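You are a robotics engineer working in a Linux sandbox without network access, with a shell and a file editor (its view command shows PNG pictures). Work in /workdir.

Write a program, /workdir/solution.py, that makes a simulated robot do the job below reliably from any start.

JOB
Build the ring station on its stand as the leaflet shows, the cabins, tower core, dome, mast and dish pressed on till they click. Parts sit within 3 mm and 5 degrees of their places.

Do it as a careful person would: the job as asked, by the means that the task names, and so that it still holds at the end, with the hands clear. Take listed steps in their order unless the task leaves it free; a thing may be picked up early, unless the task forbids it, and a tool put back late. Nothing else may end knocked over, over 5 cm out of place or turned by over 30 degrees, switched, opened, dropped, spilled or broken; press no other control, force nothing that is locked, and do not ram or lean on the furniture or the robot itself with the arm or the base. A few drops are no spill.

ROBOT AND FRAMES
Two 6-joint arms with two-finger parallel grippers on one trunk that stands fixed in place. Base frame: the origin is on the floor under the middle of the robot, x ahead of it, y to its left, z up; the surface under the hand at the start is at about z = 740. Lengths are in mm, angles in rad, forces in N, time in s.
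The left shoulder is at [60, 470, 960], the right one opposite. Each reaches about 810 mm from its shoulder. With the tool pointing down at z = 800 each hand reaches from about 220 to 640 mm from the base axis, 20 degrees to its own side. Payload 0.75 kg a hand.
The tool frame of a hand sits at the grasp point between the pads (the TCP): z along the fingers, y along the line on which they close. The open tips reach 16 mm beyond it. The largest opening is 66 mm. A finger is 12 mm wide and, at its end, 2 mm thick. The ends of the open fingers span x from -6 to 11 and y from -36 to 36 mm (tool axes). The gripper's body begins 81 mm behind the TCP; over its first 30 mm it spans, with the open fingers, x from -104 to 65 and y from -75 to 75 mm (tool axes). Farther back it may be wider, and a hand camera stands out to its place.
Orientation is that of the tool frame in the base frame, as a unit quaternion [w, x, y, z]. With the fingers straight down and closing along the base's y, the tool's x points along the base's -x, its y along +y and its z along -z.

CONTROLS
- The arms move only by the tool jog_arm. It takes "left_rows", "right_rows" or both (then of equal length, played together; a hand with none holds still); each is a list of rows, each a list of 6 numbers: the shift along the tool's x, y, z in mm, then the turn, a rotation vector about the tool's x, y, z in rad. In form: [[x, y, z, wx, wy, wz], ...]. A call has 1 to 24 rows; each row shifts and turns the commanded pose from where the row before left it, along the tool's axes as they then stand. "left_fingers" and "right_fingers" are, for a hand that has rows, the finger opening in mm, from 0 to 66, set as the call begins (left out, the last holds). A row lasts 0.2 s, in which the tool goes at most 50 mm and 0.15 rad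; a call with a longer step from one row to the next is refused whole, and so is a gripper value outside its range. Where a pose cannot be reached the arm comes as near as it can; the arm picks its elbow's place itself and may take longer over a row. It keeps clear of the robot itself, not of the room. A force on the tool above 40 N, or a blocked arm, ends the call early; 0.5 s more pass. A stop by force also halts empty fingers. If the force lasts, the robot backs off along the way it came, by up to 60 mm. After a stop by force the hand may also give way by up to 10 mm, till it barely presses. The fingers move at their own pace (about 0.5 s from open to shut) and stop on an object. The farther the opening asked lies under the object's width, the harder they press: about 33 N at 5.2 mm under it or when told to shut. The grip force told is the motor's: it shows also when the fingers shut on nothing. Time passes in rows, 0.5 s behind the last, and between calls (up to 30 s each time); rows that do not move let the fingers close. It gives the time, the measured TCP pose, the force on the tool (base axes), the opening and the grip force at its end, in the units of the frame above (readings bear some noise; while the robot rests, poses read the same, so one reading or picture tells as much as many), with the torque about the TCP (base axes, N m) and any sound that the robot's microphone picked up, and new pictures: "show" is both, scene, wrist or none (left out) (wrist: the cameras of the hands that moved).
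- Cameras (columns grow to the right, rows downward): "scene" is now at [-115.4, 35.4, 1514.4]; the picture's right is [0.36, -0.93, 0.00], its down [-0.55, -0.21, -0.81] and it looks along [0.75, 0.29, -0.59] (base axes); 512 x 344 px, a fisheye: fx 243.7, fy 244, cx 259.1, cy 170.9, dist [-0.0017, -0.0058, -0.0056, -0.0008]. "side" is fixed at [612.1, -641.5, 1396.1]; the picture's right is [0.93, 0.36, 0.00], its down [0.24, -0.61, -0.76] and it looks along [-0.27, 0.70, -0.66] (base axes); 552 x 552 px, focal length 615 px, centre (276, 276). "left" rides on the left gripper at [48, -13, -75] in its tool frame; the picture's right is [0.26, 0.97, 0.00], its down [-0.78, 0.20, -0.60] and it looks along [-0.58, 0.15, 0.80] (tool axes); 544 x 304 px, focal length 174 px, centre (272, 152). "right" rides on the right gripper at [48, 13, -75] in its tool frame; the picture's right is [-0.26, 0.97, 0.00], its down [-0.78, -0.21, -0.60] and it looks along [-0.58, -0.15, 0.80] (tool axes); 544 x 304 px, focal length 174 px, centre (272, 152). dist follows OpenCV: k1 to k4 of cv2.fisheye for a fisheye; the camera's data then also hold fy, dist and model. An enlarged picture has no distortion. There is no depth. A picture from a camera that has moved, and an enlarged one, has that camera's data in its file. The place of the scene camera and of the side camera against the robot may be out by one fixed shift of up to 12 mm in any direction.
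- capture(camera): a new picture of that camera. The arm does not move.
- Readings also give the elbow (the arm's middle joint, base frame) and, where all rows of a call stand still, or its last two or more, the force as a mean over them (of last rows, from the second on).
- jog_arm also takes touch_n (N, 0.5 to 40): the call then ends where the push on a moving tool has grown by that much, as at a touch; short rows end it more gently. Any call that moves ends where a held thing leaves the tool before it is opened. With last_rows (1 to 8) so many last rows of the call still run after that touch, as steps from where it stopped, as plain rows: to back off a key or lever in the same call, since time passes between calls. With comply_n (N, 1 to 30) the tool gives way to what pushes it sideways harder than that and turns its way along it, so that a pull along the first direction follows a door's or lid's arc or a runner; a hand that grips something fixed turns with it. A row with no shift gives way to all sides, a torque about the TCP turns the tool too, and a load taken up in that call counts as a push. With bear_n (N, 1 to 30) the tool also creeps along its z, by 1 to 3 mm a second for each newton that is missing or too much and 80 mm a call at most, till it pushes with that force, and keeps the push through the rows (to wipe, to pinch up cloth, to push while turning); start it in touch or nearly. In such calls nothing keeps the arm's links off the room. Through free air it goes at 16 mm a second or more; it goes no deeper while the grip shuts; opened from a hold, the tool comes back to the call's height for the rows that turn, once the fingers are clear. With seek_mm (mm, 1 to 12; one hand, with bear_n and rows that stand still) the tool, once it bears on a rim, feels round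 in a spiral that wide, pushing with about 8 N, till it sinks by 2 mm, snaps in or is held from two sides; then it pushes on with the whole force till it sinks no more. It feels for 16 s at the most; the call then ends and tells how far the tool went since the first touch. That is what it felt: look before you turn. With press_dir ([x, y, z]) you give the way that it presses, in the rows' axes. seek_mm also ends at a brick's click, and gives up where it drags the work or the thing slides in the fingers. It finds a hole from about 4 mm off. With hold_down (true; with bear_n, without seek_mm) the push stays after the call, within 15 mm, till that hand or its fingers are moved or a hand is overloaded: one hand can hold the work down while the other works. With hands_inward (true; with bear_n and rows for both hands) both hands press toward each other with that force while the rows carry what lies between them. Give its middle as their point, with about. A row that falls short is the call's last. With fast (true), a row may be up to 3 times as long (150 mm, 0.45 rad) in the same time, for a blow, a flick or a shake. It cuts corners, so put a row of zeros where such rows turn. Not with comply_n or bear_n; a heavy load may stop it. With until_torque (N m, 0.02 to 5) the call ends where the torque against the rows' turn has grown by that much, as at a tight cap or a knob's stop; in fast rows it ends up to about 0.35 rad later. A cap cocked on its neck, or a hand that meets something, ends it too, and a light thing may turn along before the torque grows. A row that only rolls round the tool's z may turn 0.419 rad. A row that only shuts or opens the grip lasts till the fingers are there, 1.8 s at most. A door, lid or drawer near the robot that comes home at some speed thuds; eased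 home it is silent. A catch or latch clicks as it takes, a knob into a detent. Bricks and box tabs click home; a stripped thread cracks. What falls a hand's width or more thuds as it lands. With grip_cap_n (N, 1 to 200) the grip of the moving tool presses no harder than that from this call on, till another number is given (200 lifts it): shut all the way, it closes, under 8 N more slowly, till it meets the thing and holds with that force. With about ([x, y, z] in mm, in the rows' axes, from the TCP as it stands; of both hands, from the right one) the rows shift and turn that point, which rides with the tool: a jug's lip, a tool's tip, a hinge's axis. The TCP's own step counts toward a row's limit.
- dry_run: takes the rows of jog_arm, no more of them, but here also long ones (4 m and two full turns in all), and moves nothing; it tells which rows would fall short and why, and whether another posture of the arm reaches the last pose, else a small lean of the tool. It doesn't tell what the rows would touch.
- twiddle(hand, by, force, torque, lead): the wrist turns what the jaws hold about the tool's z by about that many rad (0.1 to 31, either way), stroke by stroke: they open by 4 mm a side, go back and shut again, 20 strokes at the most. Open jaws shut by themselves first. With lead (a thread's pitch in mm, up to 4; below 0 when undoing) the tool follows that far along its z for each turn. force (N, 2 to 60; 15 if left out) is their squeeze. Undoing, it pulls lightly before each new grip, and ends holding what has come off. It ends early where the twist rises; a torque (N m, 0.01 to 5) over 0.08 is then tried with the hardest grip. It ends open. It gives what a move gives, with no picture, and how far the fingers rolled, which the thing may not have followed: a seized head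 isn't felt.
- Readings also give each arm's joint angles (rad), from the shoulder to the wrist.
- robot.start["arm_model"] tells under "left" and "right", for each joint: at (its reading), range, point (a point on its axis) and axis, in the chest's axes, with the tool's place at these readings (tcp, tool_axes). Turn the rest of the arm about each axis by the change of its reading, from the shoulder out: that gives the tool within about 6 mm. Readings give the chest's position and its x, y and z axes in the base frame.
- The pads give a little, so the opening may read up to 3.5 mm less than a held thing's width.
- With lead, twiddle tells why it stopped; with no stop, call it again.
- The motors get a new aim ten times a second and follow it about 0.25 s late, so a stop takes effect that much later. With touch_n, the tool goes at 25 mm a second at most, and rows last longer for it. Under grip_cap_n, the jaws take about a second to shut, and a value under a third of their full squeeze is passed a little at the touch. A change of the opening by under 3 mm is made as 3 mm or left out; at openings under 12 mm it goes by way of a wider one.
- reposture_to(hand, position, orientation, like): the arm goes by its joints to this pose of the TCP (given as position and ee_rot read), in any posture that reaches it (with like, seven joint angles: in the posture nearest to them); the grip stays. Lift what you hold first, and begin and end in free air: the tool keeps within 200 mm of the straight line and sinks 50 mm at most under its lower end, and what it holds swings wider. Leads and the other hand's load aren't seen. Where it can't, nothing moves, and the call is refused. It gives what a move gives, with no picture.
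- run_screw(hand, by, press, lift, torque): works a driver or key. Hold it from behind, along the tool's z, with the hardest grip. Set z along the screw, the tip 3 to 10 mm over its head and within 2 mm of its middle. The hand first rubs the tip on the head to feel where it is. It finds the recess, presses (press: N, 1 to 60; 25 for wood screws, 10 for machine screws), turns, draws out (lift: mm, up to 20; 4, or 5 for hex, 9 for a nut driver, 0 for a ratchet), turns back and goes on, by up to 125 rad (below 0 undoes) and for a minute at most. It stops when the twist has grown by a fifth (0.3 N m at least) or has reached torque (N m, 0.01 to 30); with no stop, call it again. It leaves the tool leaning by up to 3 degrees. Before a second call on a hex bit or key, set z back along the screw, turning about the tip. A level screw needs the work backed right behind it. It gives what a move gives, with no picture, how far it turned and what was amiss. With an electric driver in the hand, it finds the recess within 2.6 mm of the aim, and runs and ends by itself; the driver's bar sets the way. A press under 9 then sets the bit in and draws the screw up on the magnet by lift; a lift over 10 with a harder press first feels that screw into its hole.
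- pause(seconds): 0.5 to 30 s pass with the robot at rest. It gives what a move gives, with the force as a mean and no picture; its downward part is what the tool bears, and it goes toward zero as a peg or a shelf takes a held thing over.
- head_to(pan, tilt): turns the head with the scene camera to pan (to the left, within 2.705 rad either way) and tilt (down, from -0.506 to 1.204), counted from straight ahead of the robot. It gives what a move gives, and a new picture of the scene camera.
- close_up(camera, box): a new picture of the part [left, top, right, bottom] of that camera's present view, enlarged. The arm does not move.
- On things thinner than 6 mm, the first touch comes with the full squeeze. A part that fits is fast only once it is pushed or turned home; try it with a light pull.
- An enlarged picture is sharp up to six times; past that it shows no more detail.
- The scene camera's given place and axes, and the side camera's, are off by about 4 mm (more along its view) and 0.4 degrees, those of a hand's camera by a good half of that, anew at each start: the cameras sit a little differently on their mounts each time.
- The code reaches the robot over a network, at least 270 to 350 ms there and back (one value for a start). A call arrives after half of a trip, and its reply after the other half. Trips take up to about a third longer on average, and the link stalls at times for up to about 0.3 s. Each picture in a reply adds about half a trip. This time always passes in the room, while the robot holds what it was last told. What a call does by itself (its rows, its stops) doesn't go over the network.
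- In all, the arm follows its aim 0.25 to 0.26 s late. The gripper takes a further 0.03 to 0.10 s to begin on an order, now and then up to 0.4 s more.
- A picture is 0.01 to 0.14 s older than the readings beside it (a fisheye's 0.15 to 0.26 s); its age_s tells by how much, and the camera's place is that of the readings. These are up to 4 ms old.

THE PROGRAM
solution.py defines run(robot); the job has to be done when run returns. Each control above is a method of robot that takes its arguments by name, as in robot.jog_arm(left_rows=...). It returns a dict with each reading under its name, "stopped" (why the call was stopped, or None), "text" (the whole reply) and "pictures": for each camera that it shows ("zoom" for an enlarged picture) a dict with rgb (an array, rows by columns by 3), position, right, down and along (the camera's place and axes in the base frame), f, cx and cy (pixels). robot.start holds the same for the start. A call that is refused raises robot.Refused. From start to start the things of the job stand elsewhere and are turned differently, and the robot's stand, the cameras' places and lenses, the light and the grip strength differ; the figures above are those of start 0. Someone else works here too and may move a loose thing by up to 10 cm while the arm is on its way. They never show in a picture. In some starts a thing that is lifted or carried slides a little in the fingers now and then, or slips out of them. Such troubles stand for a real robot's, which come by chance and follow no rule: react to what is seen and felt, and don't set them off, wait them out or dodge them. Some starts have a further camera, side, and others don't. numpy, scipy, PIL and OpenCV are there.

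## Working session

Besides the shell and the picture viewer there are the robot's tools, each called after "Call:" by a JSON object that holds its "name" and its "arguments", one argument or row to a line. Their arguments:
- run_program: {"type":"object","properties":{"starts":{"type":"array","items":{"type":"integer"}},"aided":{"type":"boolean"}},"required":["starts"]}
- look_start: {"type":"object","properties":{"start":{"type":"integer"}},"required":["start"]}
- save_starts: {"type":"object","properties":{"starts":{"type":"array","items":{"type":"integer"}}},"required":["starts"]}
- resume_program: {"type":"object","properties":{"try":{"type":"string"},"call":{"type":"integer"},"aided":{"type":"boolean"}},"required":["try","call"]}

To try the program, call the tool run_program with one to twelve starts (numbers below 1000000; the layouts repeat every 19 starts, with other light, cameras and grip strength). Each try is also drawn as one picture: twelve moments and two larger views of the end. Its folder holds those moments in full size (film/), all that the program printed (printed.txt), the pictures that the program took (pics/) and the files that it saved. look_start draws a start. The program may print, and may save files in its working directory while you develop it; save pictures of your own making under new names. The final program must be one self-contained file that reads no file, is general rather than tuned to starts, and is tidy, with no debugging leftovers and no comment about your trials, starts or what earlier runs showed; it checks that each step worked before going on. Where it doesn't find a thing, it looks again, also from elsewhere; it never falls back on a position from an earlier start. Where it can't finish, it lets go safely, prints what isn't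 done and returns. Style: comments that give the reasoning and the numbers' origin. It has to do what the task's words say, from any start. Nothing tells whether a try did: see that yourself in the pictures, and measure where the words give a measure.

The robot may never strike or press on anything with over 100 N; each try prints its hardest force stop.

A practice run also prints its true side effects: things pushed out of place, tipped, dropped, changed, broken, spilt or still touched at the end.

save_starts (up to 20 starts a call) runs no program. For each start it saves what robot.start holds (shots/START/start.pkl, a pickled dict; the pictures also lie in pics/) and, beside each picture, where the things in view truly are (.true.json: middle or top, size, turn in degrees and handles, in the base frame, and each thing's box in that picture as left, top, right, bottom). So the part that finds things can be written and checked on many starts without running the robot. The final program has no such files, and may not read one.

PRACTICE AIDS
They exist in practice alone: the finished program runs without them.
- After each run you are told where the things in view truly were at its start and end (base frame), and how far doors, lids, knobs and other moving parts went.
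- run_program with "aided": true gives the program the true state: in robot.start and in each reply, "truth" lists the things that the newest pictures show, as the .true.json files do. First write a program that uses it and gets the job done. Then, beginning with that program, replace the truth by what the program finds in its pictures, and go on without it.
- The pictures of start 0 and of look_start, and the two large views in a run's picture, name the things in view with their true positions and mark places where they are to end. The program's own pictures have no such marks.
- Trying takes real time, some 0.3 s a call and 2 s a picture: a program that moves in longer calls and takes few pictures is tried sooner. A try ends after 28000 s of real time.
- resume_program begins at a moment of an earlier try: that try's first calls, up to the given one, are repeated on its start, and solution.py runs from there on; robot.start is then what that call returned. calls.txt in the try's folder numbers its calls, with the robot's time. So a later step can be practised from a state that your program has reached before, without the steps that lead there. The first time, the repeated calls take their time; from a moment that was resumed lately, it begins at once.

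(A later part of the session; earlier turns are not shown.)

```bash
cd /workdir; cat dev/devrun.py dev/rec.py dev/fake.py dev/t_plan.py dev/dv.py lg.py solution.py showtruth.py
```

```text
"""dev only: runs the Builder with logging, overlays and checkpoints"""
from dv import *
import h_build, g_job, traceback, glob, copyreg
from h_build import *
from rec import Rec
class Stop(Exception): pass
copyreg.pickle(Kind,lambda k:(kind_of,(k.name,)))
def kind_of(n): return KINDS[n]
def run(robot,stop=None,resume=None,hook=None):
    R=Rec(robot);os.makedirs('dbg',exist_ok=True)
    def say(*a,show=None):
        R.say(*a)
        if show:
            v,items=show
            cv2.imwrite('dbg/%04d_%s.jpg'%(R.n,a[0]),draw(v,items,2),[1,88])
            w=v.variant();w.kept={};pickle.dump((w,items),open('dbg/%04d_%s.pkl'%(R.n,a[0]),'wb')) if KEEP else None
    h_build.say=g_job.say=say
    def wire(b,r):
        b.robot=b.scene.robot=r
        for a in b.arms: a.robot=r
    def checkpoint(b,name):
        wire(b,None);pickle.dump(b,open('ck%d.pkl'%R.n,'wb'));wire(b,R);R.say('== checkpoint',name,len(b.scene.built),'cpu %.0f'%time.process_time())
        if stop and stop(b,name): raise Stop
    Builder.checkpoint=checkpoint
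    try:
        if resume:
            b=pickle.load(open(resume,'rb'));wire(b,R);R.n=int(resume.split('ck')[-1][:-4])
            b.scene.station=SHAPES['stand']+join(t.kind.shape.at(t.T) for t in b.scene.built)
        else:
            b=Builder(R);b.prepare()
        if hook: hook(b,R)
        else: b.build()
    except Stop: pass
    except Exception: R.say(traceback.format_exc());print(traceback.format_exc()[-600:])
    R.say('end cpu %.0f'%time.process_time())
KEEP=True
"""dev only: wraps the robot, logs calls to calls.log, keeps the last truth"""
import numpy as np, time, pickle, os
class Rec:
    def __init__(s,robot):
        s.r=robot;s.start=robot.start;s.Refused=robot.Refused;s.truth={};s.f=open('log.txt','a');s.t=0;s.n=0;s.take(robot.start)
    def take(s,r):
        if r.get('truth'): s.last_truth=r['truth']
        s.t=r.get('time_s',s.t)
    def say(s,*a):
        print('%6.1f #%d'%(s.t,s.n),*a,file=s.f,flush=True)
    def __getattr__(s,name):
        fn=getattr(s.r,name)
        def call(**k):
            r=fn(**k);s.n+=1;s.take(r)
            if name!='close_up':
                ex=[l for l in r['text'].split('\n') if not l.startswith(('left joints','right joints','left_','right_','time_s','chest','head pan')) and l.strip()]
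                if ex: s.say('   >',name,{a:b for a,b in k.items() if 'rows' not in a and a!='show'},' / '.join(ex)[:400])
            return r
        return call
"""dev only: a crude stand-in for the robot that catches Python errors. No physics; Fit is replaced by the identity."""
from dv import *
import devrun, h_build, g_job, e_scene, c_vis, d_arm
from h_build import *
from t_plan import scene, FR
class F:
    Refused=ValueError
    def __init__(s):
        s.start=FR.start;s.A={n:Arm(FR,n) for n in('left','right')};s.T={n:a.forward(a.q) for n,a in s.A.items()};s.o=dict(left=66,right=66);s.t=0;s.b=None
    def rep(s):
        r=dict(stopped=None,text='click',time_s=s.t)
        for n,a in s.A.items():
            q=a.inverse(s.T[n]);q=q+a.lag(q).mean(0)
            r.update({n+'_joint angles':np.insert(q,2,0),n+'_position':a.forward(q)[:3,3],n+'_opening':s.o[n],n+'_wrist_force':[0,0,0],n+'_wrist_torque':[0,0,0],n+'_gripper_force':0})
        return r
    def jog_arm(s,**k):
        for n in s.A:
            rows=k.get(n+'_rows',[]);assert len(rows)<=24
            for row in rows:
                assert norm(row[:3])<=50 and norm(row[3:])<=.15,row
                s.T[n]=nudge(s.T[n],row);s.t+=.2
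            if n+'_fingers' in k: s.o[n]=k[n+'_fingers'] or s.o[n]-2*PLAY
        s.t+=.85;return s.rep()
    def reposture_to(s,hand,position,orientation,like):
        s.T[hand]=pose(Rotation.from_quat(np.roll(orientation,-1)).as_matrix(),position);s.t+=1.05;return s.rep()
    def pause(s,seconds): return s.rep()
    def close_up(s,camera,box):
        a=s.A[camera];q=a.inverse(s.T[camera]);C=a.forward(q+a.lag(q).mean(0))@a.eye_read;s.t+=.5;k=544/(box[2]-box[0])
        return dict(pictures=dict(zoom=dict(rgb=np.zeros((304,544,3),np.uint8),f=174*k,cx=(272-box[0])*k,cy=(152-box[1])*k,right=C[:3,0],down=C[:3,1],along=C[:3,2],position=C[:3,3])),text='')
def init(self,shape,views,prior,cov,start=None,first=0):
    self.T,self.cov,self.match,self.rim,self.count,self.score=prior,cov/100,.9,.9,200,1
Fit.__init__=init;c_vis.sweep=lambda shape,T,view,reach:(1,T)
def survey(self,*a): pass
st=int(sys.argv[1])
def first(self):
    s=scene(st);self.stand,self.leaflet,self.trays,self.loose=s.stand,s.leaflet,s.trays,s.loose
Scene.first_survey=first;Scene.survey=survey;Scene.stand_seen=lambda s:s.stand.T
os.system('rm -rf /tmp/fake;mkdir /tmp/fake');sc=scene(st);scene=lambda st:sc;os.chdir('/tmp/fake');devrun.KEEP=False;devrun.draw=lambda *a:np.zeros((2,2,3),np.uint8)
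devrun.run(F(),stop=lambda b,n:len(b.scene.built)>=int(sys.argv[2]))
from dv import *
from f_plan import *
import showtruth; os.chdir('/workdir')
class FR: start=pickle.load(open('/workdir/shots/0/start.pkl','rb'))
def scene(st,move=(0,0)):
    L=pickle.load(open(f'dev/lay{st}.pkl','rb'));sc=Scene(None);T=[Thing(KINDS[n],t) for n,t in L]
    sc.stand,sc.leaflet,sc.trays,sc.loose=T[0],T[1],T[2:4],T[4:];sc.stand.T=shift(*move,0)@sc.stand.T
    return sc
def lean(T): return np.degrees(np.arccos(-T[2,2]))*(1 if T[2,0]<0 else -1)
if __name__=='__main__':
  arms=[Arm(FR,'left'),Arm(FR,'right')]
  for st in map(int,sys.argv[1:]):
    sc=scene(st);P=Planner(sc,arms);t0=time.time();out=[]
    for name,places in STEPS:
        places=list(places);n=0
        while places and n<12:
            n+=1
            p=P.plan([t for t in sc.loose if t.kind.name==name],places)
            if p is None: out.append(name+' NONE');break
            out.append('%s%s %.1f %d/%d%s'%(p.arm.name[0].upper(),name[:3],p.cost,lean(p.source@p.grasp.G),lean(p.target@p.grasp.G),'' if p.place is not None else '>(%d,%d)'%tuple(p.target[:2,3])))
            if p.place is None: p.thing.T=p.target
            else:
                sc.loose.remove(p.thing);sc.set_built(sc.built+[Thing(p.thing.kind,p.place)]);places=[x for x in places if x is not p.place]
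    print(st,sc.stand.T[:2,3].round(),'%.0fs'%(time.time()-t0),' | '.join(out),flush=True)
import sys,pickle,time,os
os.environ.setdefault('OMP_NUM_THREADS','1');os.environ.setdefault('OPENBLAS_NUM_THREADS','1')
sys.path[:0]=['/workdir/src','/workdir']
from c_vis import *
import mont
np.set_printoptions(precision=2,suppress=True,linewidth=200)
NAME={'station stand':'stand','ring segment':'segment','cabin':'cabin','tower core':'core','deck ring':'deck','dome':'dome','mast':'mast','radar dish':'dish','solar panel':'panel'}
def draw(view,items,up=1,most=900):
    I=cv2.resize(view.rgb[...,::-1],None,fx=up,fy=up,interpolation=cv2.INTER_CUBIC).copy()
    for k,(shape,T) in enumerate(items):
        c=Contour(shape,T,view,most)
        for x,y in (c.u+.5)*up: I[int(y),int(x)]=[(0,255,0),(255,0,255),(0,255,255),(255,255,0)][k%4]
    return I
def nominal(h):
    sg=1 if h=='right' else -1
    R=np.array([[-.257*sg,-.776,-.576],[.966,-.206*sg,-.153*sg],[0,-.596,.803]]);return pose(Rotation.from_matrix(R).as_matrix(),[47.65,12.7*sg,-74.8])
def truth_poses(t):
    k=NAME[t['name']];y=rad(t['yaw']);c=shift(*t['centre'])
    if k=='stand': return [shift(*t['centre'][:2],740)@about_z(y)]
    if k=='segment': return [c@about_z(y+np.pi/2)@shift(8,0,-5)]
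    if k=='cabin': return [c@about_z(y+np.pi/2)@shift(0,0,-9)]
    h=t['size'][2]
    if t['tilt']>30: return [c@about_z(y+j*np.pi/12)@about_y(rad(t['tilt']))@shift(0,0,-h/2) for j in (range(24) if k=='mast' else (0,6,12,18))]
    return [c@about_z(y)@shift(0,0,-h/2)]
def compare(things,TT,off=(0,0,0)):
    out=[]
    for t in TT:
        k=NAME[t['name']];c=np.array(t['centre'])
        C=[x for x in things if x.kind.name==k]
        if k=='stand': continue
        if not C: out.append(k+' MISSING');continue
        x=min(C,key=lambda x:norm(x.centre-c));d=x.centre+off-c;tilt=np.degrees(np.arccos(x.T[2,2]))
        out.append('%s %.2f d%.0f z%.0f t%.0f%s'%(k[:3],getattr(x,'merit',0),norm(d[:2]),d[2],tilt-t['tilt'],' BAD' if norm(d)>7 or abs(tilt-t['tilt'])>15 else ''))
    return '|'.join(out)
import sys,re
"""lg.py run from to [regex]"""
d,a,b=sys.argv[1],int(sys.argv[2]),int(sys.argv[3]);pat=sys.argv[4] if len(sys.argv)>4 else '.'
import glob
for l in open(glob.glob('/workdir/runs/'+d+'*')[0]+'/log.txt'):
    m=re.match(r'\s*([\d.]+) #(\d+) (.*)',l)
    if not m:
        if re.search(pat,l): print(l.rstrip()[:200])
        continue
    n,t=int(m[2]),m[3]
    if not a<=n<=b: continue
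    if t.startswith('   >'):
        t=re.sub(r"\{.*\}","",t);t=re.sub(r"stops so far: \d+, the hardest at \d+ N( / )?","",t)
        if len(t.split())<=2: continue
    t=re.sub(r' +',' ',t).replace('[ ','[').replace(' ]',']');t=re.sub(r' sd \[.*','',t)
    if re.search(pat,t): print(n,t[:230])
import sys; sys.path[:0]=['/workdir/src','/workdir/dev']
import devrun,pickle
from h_build import *
def hook(b,R):
    D=[]
    for arm,T,n in((b.arms[1],shift(400,-100,880)@about_z(.8)@DOWN,1),(b.arms[0],shift(420,20,900)@about_z(-.9)@about_y(-.4)@DOWN,4)):
        b.travel(arm,T,30);arm.command(arm.aim);a0=arm.aim.copy()
        size=np.array([1.2,3,2,1.2,1.2,2])*1e-3
        seq=[0]+list(range(1,13))+list(range(11,-13,-1))+list(range(-11,3))+[8,2,8,2,-4,-10,-4,2,8,14]
        for k in seq:
            P=[arm.forward(a) for a in np.linspace(arm.aim,a0+k*size,n+1)]
            arm.jog([apart(A,B) for A,B in zip(P,P[1:])]);arm.aim=a0+k*size
            D.append((arm.name,k,arm.aim.copy(),arm.q.copy(),np.array(arm.reply[arm.name+'_joint angles'])[[0,1,3,4,5,6]],arm.force))
    pickle.dump(D,open('st.pkl','wb'))
def run(robot):
    devrun.run(robot,resume='/workdir/runs/017_start8/ck49.pkl',hook=hook)
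import json,glob,sys
def truth(s):
    T={}
    for f in sorted(glob.glob(f'shots/{s}/pics/*.true.json')):
        for t in json.load(open(f))['things']:
            T[(t['name'],tuple(t['centre']))]=t
    return [T[k] for k in sorted(T)]
if __name__=="__main__":
  for s in sys.argv[1:]:
    print('start',s, len(glob.glob(f'shots/{s}/pics/*side.png')))
    last=None; line=''
    for t in truth(s):
        if t['name']!=last: line+=('\n' if t['name'] in('ring segment','cabin','deck ring','solar panel','station stand') else '')+'  '+t['name'][:9]+':'
        last=t['name']
        line+=' (%d %d %d y%d t%d)'%(*t['centre'],t['yaw'],t['tilt'])
    print(line[1:])
```

View /workdir/start0/pics/000_side.png

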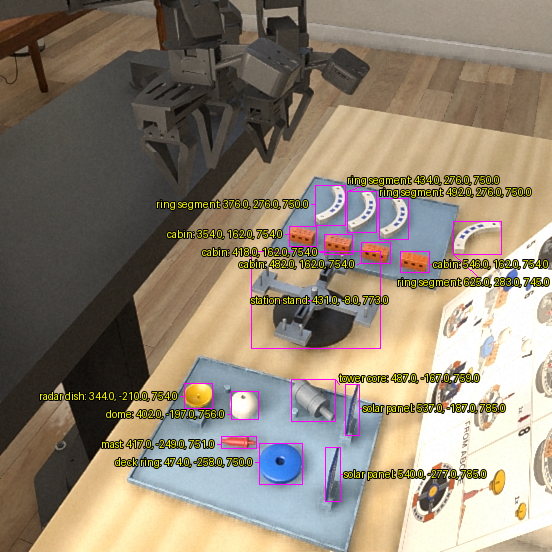

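```bash
cd /workdir; ls runs | tail -22; python3 lg.py 017_start8 0 175 | head -120
```

```text
007_start6
007_start7
007_start8
007_start9
008_start1
009_start1
010_start2
011_start2
012_start2
013_start0
014_start3
014_start4
015_start0
016_start0
017_start0
017_start3
017_start6
017_start8
018_start8
019_start8
020_start8
021_start8
13 calibrate left match 0.73 [23.37 2.18 -9.35 3.45 -0.86 3.72]
15 calibrate left match 0.75 [-8.78 -1.37 8.23 -0.14 1.98 -0.31]
17 calibrate left match 0.77 [0.35 -1.02 1.58 -0.54 -0.28 0.06]
19 calibrate left match 0.69 [-0.12 -0.09 -0.31 -0.7 -0.47 0.17]
23 calibrate left match 0.73 [-0.69 0.51 0.16 0.3 0.17 -0.18]
25 calibrate left match 0.74 [-0.45 0.31 0.07 0.34 0.17 -0.14]
27 calibrate left match 0.67 [0.59 -1.36 0.06 -0.95 -0.32 0.13]
29 stand moved [0.22 -0.37 0. 0. 0. -0.] misfit 0.692072971879001 [1.22 0.57 -0.62 -4.56 -2.92 1.2] [-0.5 -0.29 1.73] [9.5 -1.84 -5.15] [-1.61 3.11 -1.51]
33 calibrate right match 0.73 [-0.81 9.76 -2.53 -0.63 -0.28 -2.83]
35 calibrate right match 0.71 [5.76 2.65 4.61 -0.91 -0.88 0.12]
37 calibrate right match 0.73 [0.81 -0.85 0.79 -0.47 0.09 -0.13]
39 calibrate right match 0.69 [1. -0.37 -0.39 -0.67 -0.06 -0.04]
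42 calibrate right match 0.68 [-0.83 0.25 -0.36 0.17 0.01 0.07]
45 calibrate right match 0.70 [0.34 -0.06 -0.83 0.07 -0.35 -0.28]
47 calibrate right match 0.67 [-0.65 -1.15 0.37 -0.37 0.25 0.06]
49 stand moved [-0.32 0.44 0. 0. 0. -0.] misfit 0.616461850995233 [-1.02 0.1 -0.17 0.29 2.28 -1.97] [-0.3 -0.45 1.55] [-4.84 -10.63 -5.15] [0. 0.1 0.23]
49 == checkpoint segment 0 cpu 19
51 inspect segment match 0.94 rim 0.94 [7.48 -2.03 -0.57] tilt 4.8
51 pick left segment cost 0.5 lean 7 width 17 [458.01 219.73 747.21]
61 at grasp [0.54 -1.35 1.1 -0.26 -0.41 -0.09]
62 gripped 16.0 33.3
65 held match 0.90 [-0.05 -0.31 0.78 0.76 0.68 0.15]
66 station match 0.73 n 231 [0.45 -2.11 -0.7 -0.33 0.13 -0.25]
73 held match 0.91 [0.01 -0.11 0.02 1.05 0.18 0.04]
73 station match 0.73 n 174 [-0.15 -0.21 0.02 -0.37 -0.05 0.06]
73 miss [-0.22 -0.29 0.2 0.45 0.05 -0.1]
74 lowered 16 [-0.57 0.1 -2.57 0.28 0.28 -0.12] [-4.5 8.5 1.9]
75 lowered 1.5 [-0.66 -0.76 0.65 -0. 0.01 0.04] [-3.6 6.2 5.1]
76 lowered [-0.9 -0.24 -0.69 0.02 0.06 0.02] [-9.3 13.7 7.4]
79 station match 0.79 n 197 [0.3 -0.18 0.15 -0.21 -0.06 -0.]
79 placed segment match 0.95 [-0.91 -0.37 1.21 0.27 -0.51 -0.27]
79 == checkpoint segment 1 cpu 26
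81 inspect segment match 0.92 rim 0.88 [7.64 -0.21 0.41] tilt 0.8
81 pick left segment cost 1.2 lean 21 width 17 [398.94 208.41 747.98]
88 at grasp [-0.4 0.51 -0.1 0.14 -0.1 0.2]
89 gripped 16.0 33.3
93 held match 0.93 [-0.52 -0.77 0.1 -0.94 -0.05 -1.31]
94 station match 0.72 n 301 [0.45 0.7 -0.43 -0.27 -0.2 -0.09]
101 held match 0.94 [0.04 -0.11 -0.06 0.53 -0.04 -0.28]
101 station match 0.78 n 212 [-0.25 -0.65 -0.91 -0.08 0.22 -0.09]
101 miss [0.99 -1.35 1.02 -0.62 -0.97 0.03]
107 held match 0.94 [0.02 0. -0.05 -0.06 0.02 -0.07]
107 station match 0.76 n 204 [0.23 -0.26 -0.06 -0.06 0.12 -0.04]
107 miss [0.29 -0.7 1.66 -1.04 -0.88 0.04]
109 held match 0.93 [-0.02 0.05 0.02 -0.15 0.01 0.02]
109 station match 0.77 n 197 [-0.27 0.03 0.12 -0.04 0.06 0.01]
109 miss [-0.23 -0.08 1.6 -1.22 -0.8 0.02]
115 held match 0.93 [-0.08 0.09 0.06 -0.31 -0.09 -0.05]
115 station match 0.79 n 207 [-0.08 0.07 -0.15 0.06 0.01 0.02]
115 miss [0.45 -0.28 0.52 -0.49 -0.26 -0.22]
116 lowered 16 [0.53 0.19 0.42 -0.22 -0.1 0.18] [0.5 -2.1 3.]
117 lowered 1.5 [0.79 -0.43 0.17 -0.2 -0.25 -0.] [-1.2 2. 3.8]
118 lowered [0.43 -0.02 -1.02 -0.02 -0.16 -0.01] [1.1 -2.5 6.9]
121 station match 0.79 n 257 [0.17 1.35 1. 0.09 -0.09 -0.03]
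121 placed segment match 0.94 [-0.36 0.46 0.47 -0.17 -0.07 0.09]
121 == checkpoint segment 2 cpu 31
123 inspect segment match 0.96 rim 0.95 [7.38 -6.88 -0.52] tilt 0.8
123 pick left segment cost 2.5 lean 15 width 17 [628.36 274.63 741.44]
130 at grasp [0.41 -0.95 1.34 -0.12 -0.22 -0.24]
131 gripped 16.4 32.9
134 held match 0.94 [-0.19 0.02 -0.11 0.09 0.2 0.46]
135 station match 0.74 n 303 [-0.02 -0.53 -0.38 -0.16 -0.06 0.11]
142 held match 0.93 [-0.07 -0.18 -0.09 0.42 -0.26 0.19]
142 station match 0.68 n 217 [-0.23 -0.2 0.11 -0.35 0.16 0.13]
142 miss [0.1 0.24 0.85 -0.51 -0.47 0.35]
143 lowered 16 [0.62 0.1 -1.58 0. -0.14 -0.16] [12.3 -14. -2.1]
144 lowered 1.5 [0.14 0.13 0.65 0.12 0. -0.12] [3.3 -3.5 3.5]
145 lowered [0.07 0.25 -0.22 -0.09 -0.11 -0.05] [-10.2 11.7 2.1]
148 station match 0.71 n 287 [-0.11 -0.07 0.08 0.01 0.19 0.07]
148 placed segment match 0.94 [-0.41 -0.06 0.24 0.69 -0.76 -0.28]
148 == checkpoint segment 3 cpu 34
150 inspect segment match 0.94 rim 0.93 [7.73 0.92 0.79] tilt 5.5
150 pick left segment cost 5.7 lean 5 width 17 [342.78 222.22 747.02]
160 at grasp [-0.06 0.42 0.54 0.03 0.02 0.02]
161 gripped 16.0 32.8
164 held match 0.92 [0.15 0.08 0.5 1.55 0.71 -0.02]
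169 == checkpoint segment 3 cpu 39
173 inspect segment match 0.89 rim 0.97 [-2.79 -0.5 1.28] tilt 2.3
173 pick right segment cost 0.2 lean 2 width 17 [303.26 39.44 742.75]
  File "/workdir/src/h_build.py", line 192, in build
    plan = self.pick(plan, free)
  File "/workdir/src/h_build.py", line 51, in pick
    self.travel(arm, self.look_pose(arm, planned, Space(self.scene)), 66)
    ~~~~~~~~~~~^^^^^^^^^^^^^^^^^^^^^^^^^^^^^^^^^^^^^^^^^^^^^^^^^^^^^^^^^^
  File "/workdir/src/g_job.py", line 54, in travel
    arm.follow([high[0], high[1], arm.joints_for(arm.within_reach(T))], opening=opening)
    ~~~~~~~~~~^^^^^^^^^^^^^^^^^^^^^^^^^^^^^^^^^^^^^^^^^^^^^^^^^^^^^^^^^^^^^^^^^^^^^^^^^^
  File "/workdir/src/d_arm.py", line 170, in follow
    raise Trouble('the arm fell short')
d_arm.Trouble: the arm fell short
During handling of the above exception, another exception occurred:
Traceback (most recent call last):
  File "/workdir/dev/devrun.py", line 32, in run
    else: b.build()
          ~~~~~~~^^
  File "/workdir/src/h_build.py", line 202, in build
    self.clear_view()
    ~~~~~~~~~~~~~~~^^
  File "/workdir/src/g_job.py", line 63, in clear_view
    self.park(arm)
    ~~~~~~~~~^^^^^
  File "/workdir/src/g_job.py", line 58, in park
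    self.travel(arm, PARKED[arm.name])
    ~~~~~~~~~~~^^^^^^^^^^^^^^^^^^^^^^^
  File "/workdir/src/g_job.py", line 54, in travel
    arm.follow([high[0], high[1], arm.joints_for(arm.within_reach(T))], opening=opening)
    ~~~~~~~~~~^^^^^^^^^^^^^^^^^^^^^^^^^^^^^^^^^^^^^^^^^^^^^^^^^^^^^^^^^^^^^^^^^^^^^^^^^^
  File "/workdir/src/d_arm.py", line 166, in follow
    self.check()
    ~~~~~~~~~~^^
  File "/workdir/src/d_arm.py", line 142, in check
    raise Trouble(self.reply['stopped'])
d_arm.Trouble: stopped in row 11 (right hand): the force on the tool passed its limit at 56 N (the readings are from after the stop); the commanded pose is now the measured one
```

```bash
cd /workdir; for s in runs/017*; do echo $s; python3 lg.py $(basename $s) 0 9999 'TROUBLE|placed|heard|pressed|stand moved' | cut -c1-150 | tail -32; done
```

```text
runs/017_start0
29 stand moved [-0.23 0.29 0. 0. 0. -0.] misfit 0.38707510748646545 [-0.32 -0.17 0.24 -0.01 -0.53 -2.32] [0.04 -0.1 1.69] [-5.21 1.08 -11.05] [1.89 -1
49 stand moved [0.19 -0.27 0. 0. 0. 0.] misfit 0.516111511145022 [1.68 0.61 -0.6 -4.35 -0.33 2.28] [-0.05 0.65 1.62] [-7.28 -1.34 -11.05] [0.34 -1.54 
92 placed segment match 0.94 [-0.4 -0.21 1.03 0.45 -1.5 -0.1]
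105 TROUBLE the segment was not caught
160 placed segment match 0.91 [-0.45 -0.58 -0.12 0.03 -0.43 -0.03]
193 placed segment match 0.89 [-0.01 -0.1 1.17 0.35 -0.74 -0.04]
209 TROUBLE a move was refused (it found no way there; nothing moved)
runs/017_start3
27 stand moved [-0.27 0.31 0. 0. 0. 0.] misfit 0.4892489908094856 [-0.64 0.04 0.01 0.69 2.6 1.47] [0.45 -0.3 2.18] [-10.32 2.95 7.88] [0.52 0.66 -5.11
46 stand moved [0.31 -0.24 0. 0. 0. -0.] misfit 0.5136612357965925 [0.07 -0.17 0.29 0.04 1.01 2.36] [0.24 -0.08 0.73] [-9.75 3.5 7.88] [-0.32 1.4 -0.3
94 placed segment match 0.94 [-0.06 0.05 1.05 0.16 -1.35 -0.2]
128 placed segment match 0.89 [-0.41 -0.07 1.07 0.01 -0.16 0.1]
176 placed segment match 0.94 [0.01 0.05 1.81 0.56 -2.03 -0.05]
191 TROUBLE stopped (left hand): the arm was blocked (hand on the robot's body); the commanded pose is now the measured one
runs/017_start6
368  > jog_arm heard: pop
369  > reposture_to heard: snap
370  > reposture_to heard: pop
371  > reposture_to heard: snap
378  > reposture_to heard: pop
395 pressed 10 [-1.47 4.12 -12.91 1.29 0.72 0.12] [-0.2 -0.3 11.9]
396 pressed 20 [-3.26 7. -12.97 2.08 1.15 -0.06] [-2.4 2.2 22.]
397 pressed 30 [-3.09 17.8 -14.13 4.17 2.14 -0.85] [-7. 3.1 31.7]
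399 TROUBLE the arm fell short
444 pressed 10 [-1.28 -0.71 -11.73 0.59 0.52 -0.15] [-5.4 -14.7 11.8]
445 pressed 20 [-3.68 -1.19 -10.73 1.19 1.37 -0.22] [-8.5 -17.2 21.5]
446 pressed 30 [-9.88 0.96 -5.53 1.55 2.02 0.38] [-1.3 0.8 1.6]
449 placed core match 0.33 [-0.07 -1.31 -2.7 -4.58 8.75 -0.36]
498 placed deck match 0.20 [2.38 0.45 -4.88 -7.01 4.23 -0.48]
533 pressed 10 [-6.56 -5.05 -0.15 -1.55 1.46 0.09] [4.9 6.1 12.8]
534 pressed 20 [-12.09 -9.3 3.17 -3.15 2.69 0.28] [5.8 6.8 18.6]
535 pressed 30 [-8.98 -6.97 35.33 -2.87 2.37 0.38] [-0.9 -1.5 26.]
537 TROUBLE the arm fell short
544 TROUBLE no way to fit the dome
550 TROUBLE no way to fit the dome
617 pressed 10 [0.47 1.94 30.29 0.25 0.15 -0.29] [-9.7 -6.3 4.3]
618 pressed 20 [-5.36 -0.18 41.78 1.04 -1.87 0.67] [-14.9 -10. 24.]
619 pressed 30 [-7.53 -1.49 40.75 1.47 -3.33 1.03] [2.3 0.9 0.8]
622 placed mast match 0.18 [-0.91 0.41 2.68 3.86 3.09 0.35]
651 pressed 10 [-2.25 0.56 31.11 0.12 0. 0.63] [1.7 1.5 3.]
652 pressed 20 [-4.64 3.87 78.92 0.24 0.13 0.98] [1.4 1.5 3.5]
653 pressed 30 [-10.57 -3.16 91.09 -1.95 1.63 1.04] [-7.5 -8.8 28.5]
655 TROUBLE the arm fell short
662 TROUBLE no way to fit the dish
668 TROUBLE no way to fit the dish
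722 placed panel match 0.66 [0.54 -1.25 -0.89 -3.46 0.28 1.59]
758 placed panel match 0.22 [1.47 5.94 -1.16 5.16 -0.7 -12.62]
runs/017_start8
351 pressed 10 [-0.43 6.32 -17.67 1.4 0.32 0.01] [-6. 7.1 12.3]
352 pressed 20 [-0.36 7.45 -17.12 1.74 0.42 0.04] [-3.7 7.1 21.9]
353 pressed 30 [6.96 17.13 -13.63 3.45 0.81 0.54] [-6.8 9.4 30.6]
356 placed cabin match 0.23 [-1.85 -2.69 6.86 0.93 -1.06 7.33]
389 pressed 10 [-4.32 -0.06 1.2 -0.26 0.44 -0.09] [-6.5 -7.1 11.]
390 pressed 20 [-9.74 -2.31 4.32 -1.23 1.35 -0.14] [-7.4 -9. 20.4]
391 pressed 30 [-21.82 -5. 11.46 -2.79 3.07 0.93] [-5.9 -8.2 27.5]
393 TROUBLE the arm fell short
426 pressed 10 [-1.59 0.14 -1.39 -0.54 0.36 -0.25] [-14.1 -11.2 12.3]
427 pressed 20 [-2.38 -0.32 -1.44 -1.27 0.1 -0.42] [-16.5 -15.4 21.3]
428 pressed 30 [-2.81 -0.26 -2.06 -1.79 -0.08 -0.64] [-1.3 -3. 2.4]
431 placed core match 0.73 [-0.18 0.05 0.79 -0.27 -0.35 -1.06]
458 placed deck match 0.93 [-0.25 0.18 2.27 -0.63 -1.62 0.16]
497 pressed 10 [-1.94 -2.29 -2.59 -0.46 0.68 -0.18] [2. 1.2 11.9]
498  > jog_arm heard: snap / 
498 pressed 20 [-2.25 -3.39 -0.63 -0.83 0.99 0.06] [-3.2 -4.1 22.7]
499 pressed 30 [-2.48 -4.58 1.33 -1.16 1.25 0.02] [-4.4 -6.3 33.]
501  > jog_arm heard: snap / 
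501 TROUBLE the arm fell short
508 TROUBLE no way to fit the dome
514 TROUBLE no way to fit the dome
563 pressed 10 [-6.73 4.46 4.71 0.44 0.58 0.64] [-2.6 -11. 12.3]
564 pressed 20 [-7.3 4.13 4.53 0.77 1.44 1.1] [-7.7 -16.3 21.5]
565 pressed 30 [-7.87 1.94 3.31 1.08 1.94 1.19] [-0.9 -3. 1.]
568 placed mast match 0.22 [1.41 -1.42 4.6 3.75 -1.24 0.59]
609 pressed 10 [-1.43 -4.55 15.13 -1.45 1.16 -0.37] [2.9 3.6 2.6]
610 pressed 20 [-7.05 -8.71 26.82 -3. 2.49 -0.06] [2.1 1.4 21.1]
611 pressed 30 [-23.32 -15.7 40.97 -5.64 5.16 0.31] [12. 9.9 21.7]
612  > jog_arm heard: thud / stopped in row 1 (right hand): the force on the tool passed its limit at 40 N (the readings are from after the stop); the
614 placed dish match 0.19 [0.21 2.27 4.07 -3.23 -3.73 0.83]
624 TROUBLE stopped (right hand): the force on the tool passed its limit at 53 N (the readings are from after the stop); the commanded pose is now the
634 TROUBLE the arm fell short
```

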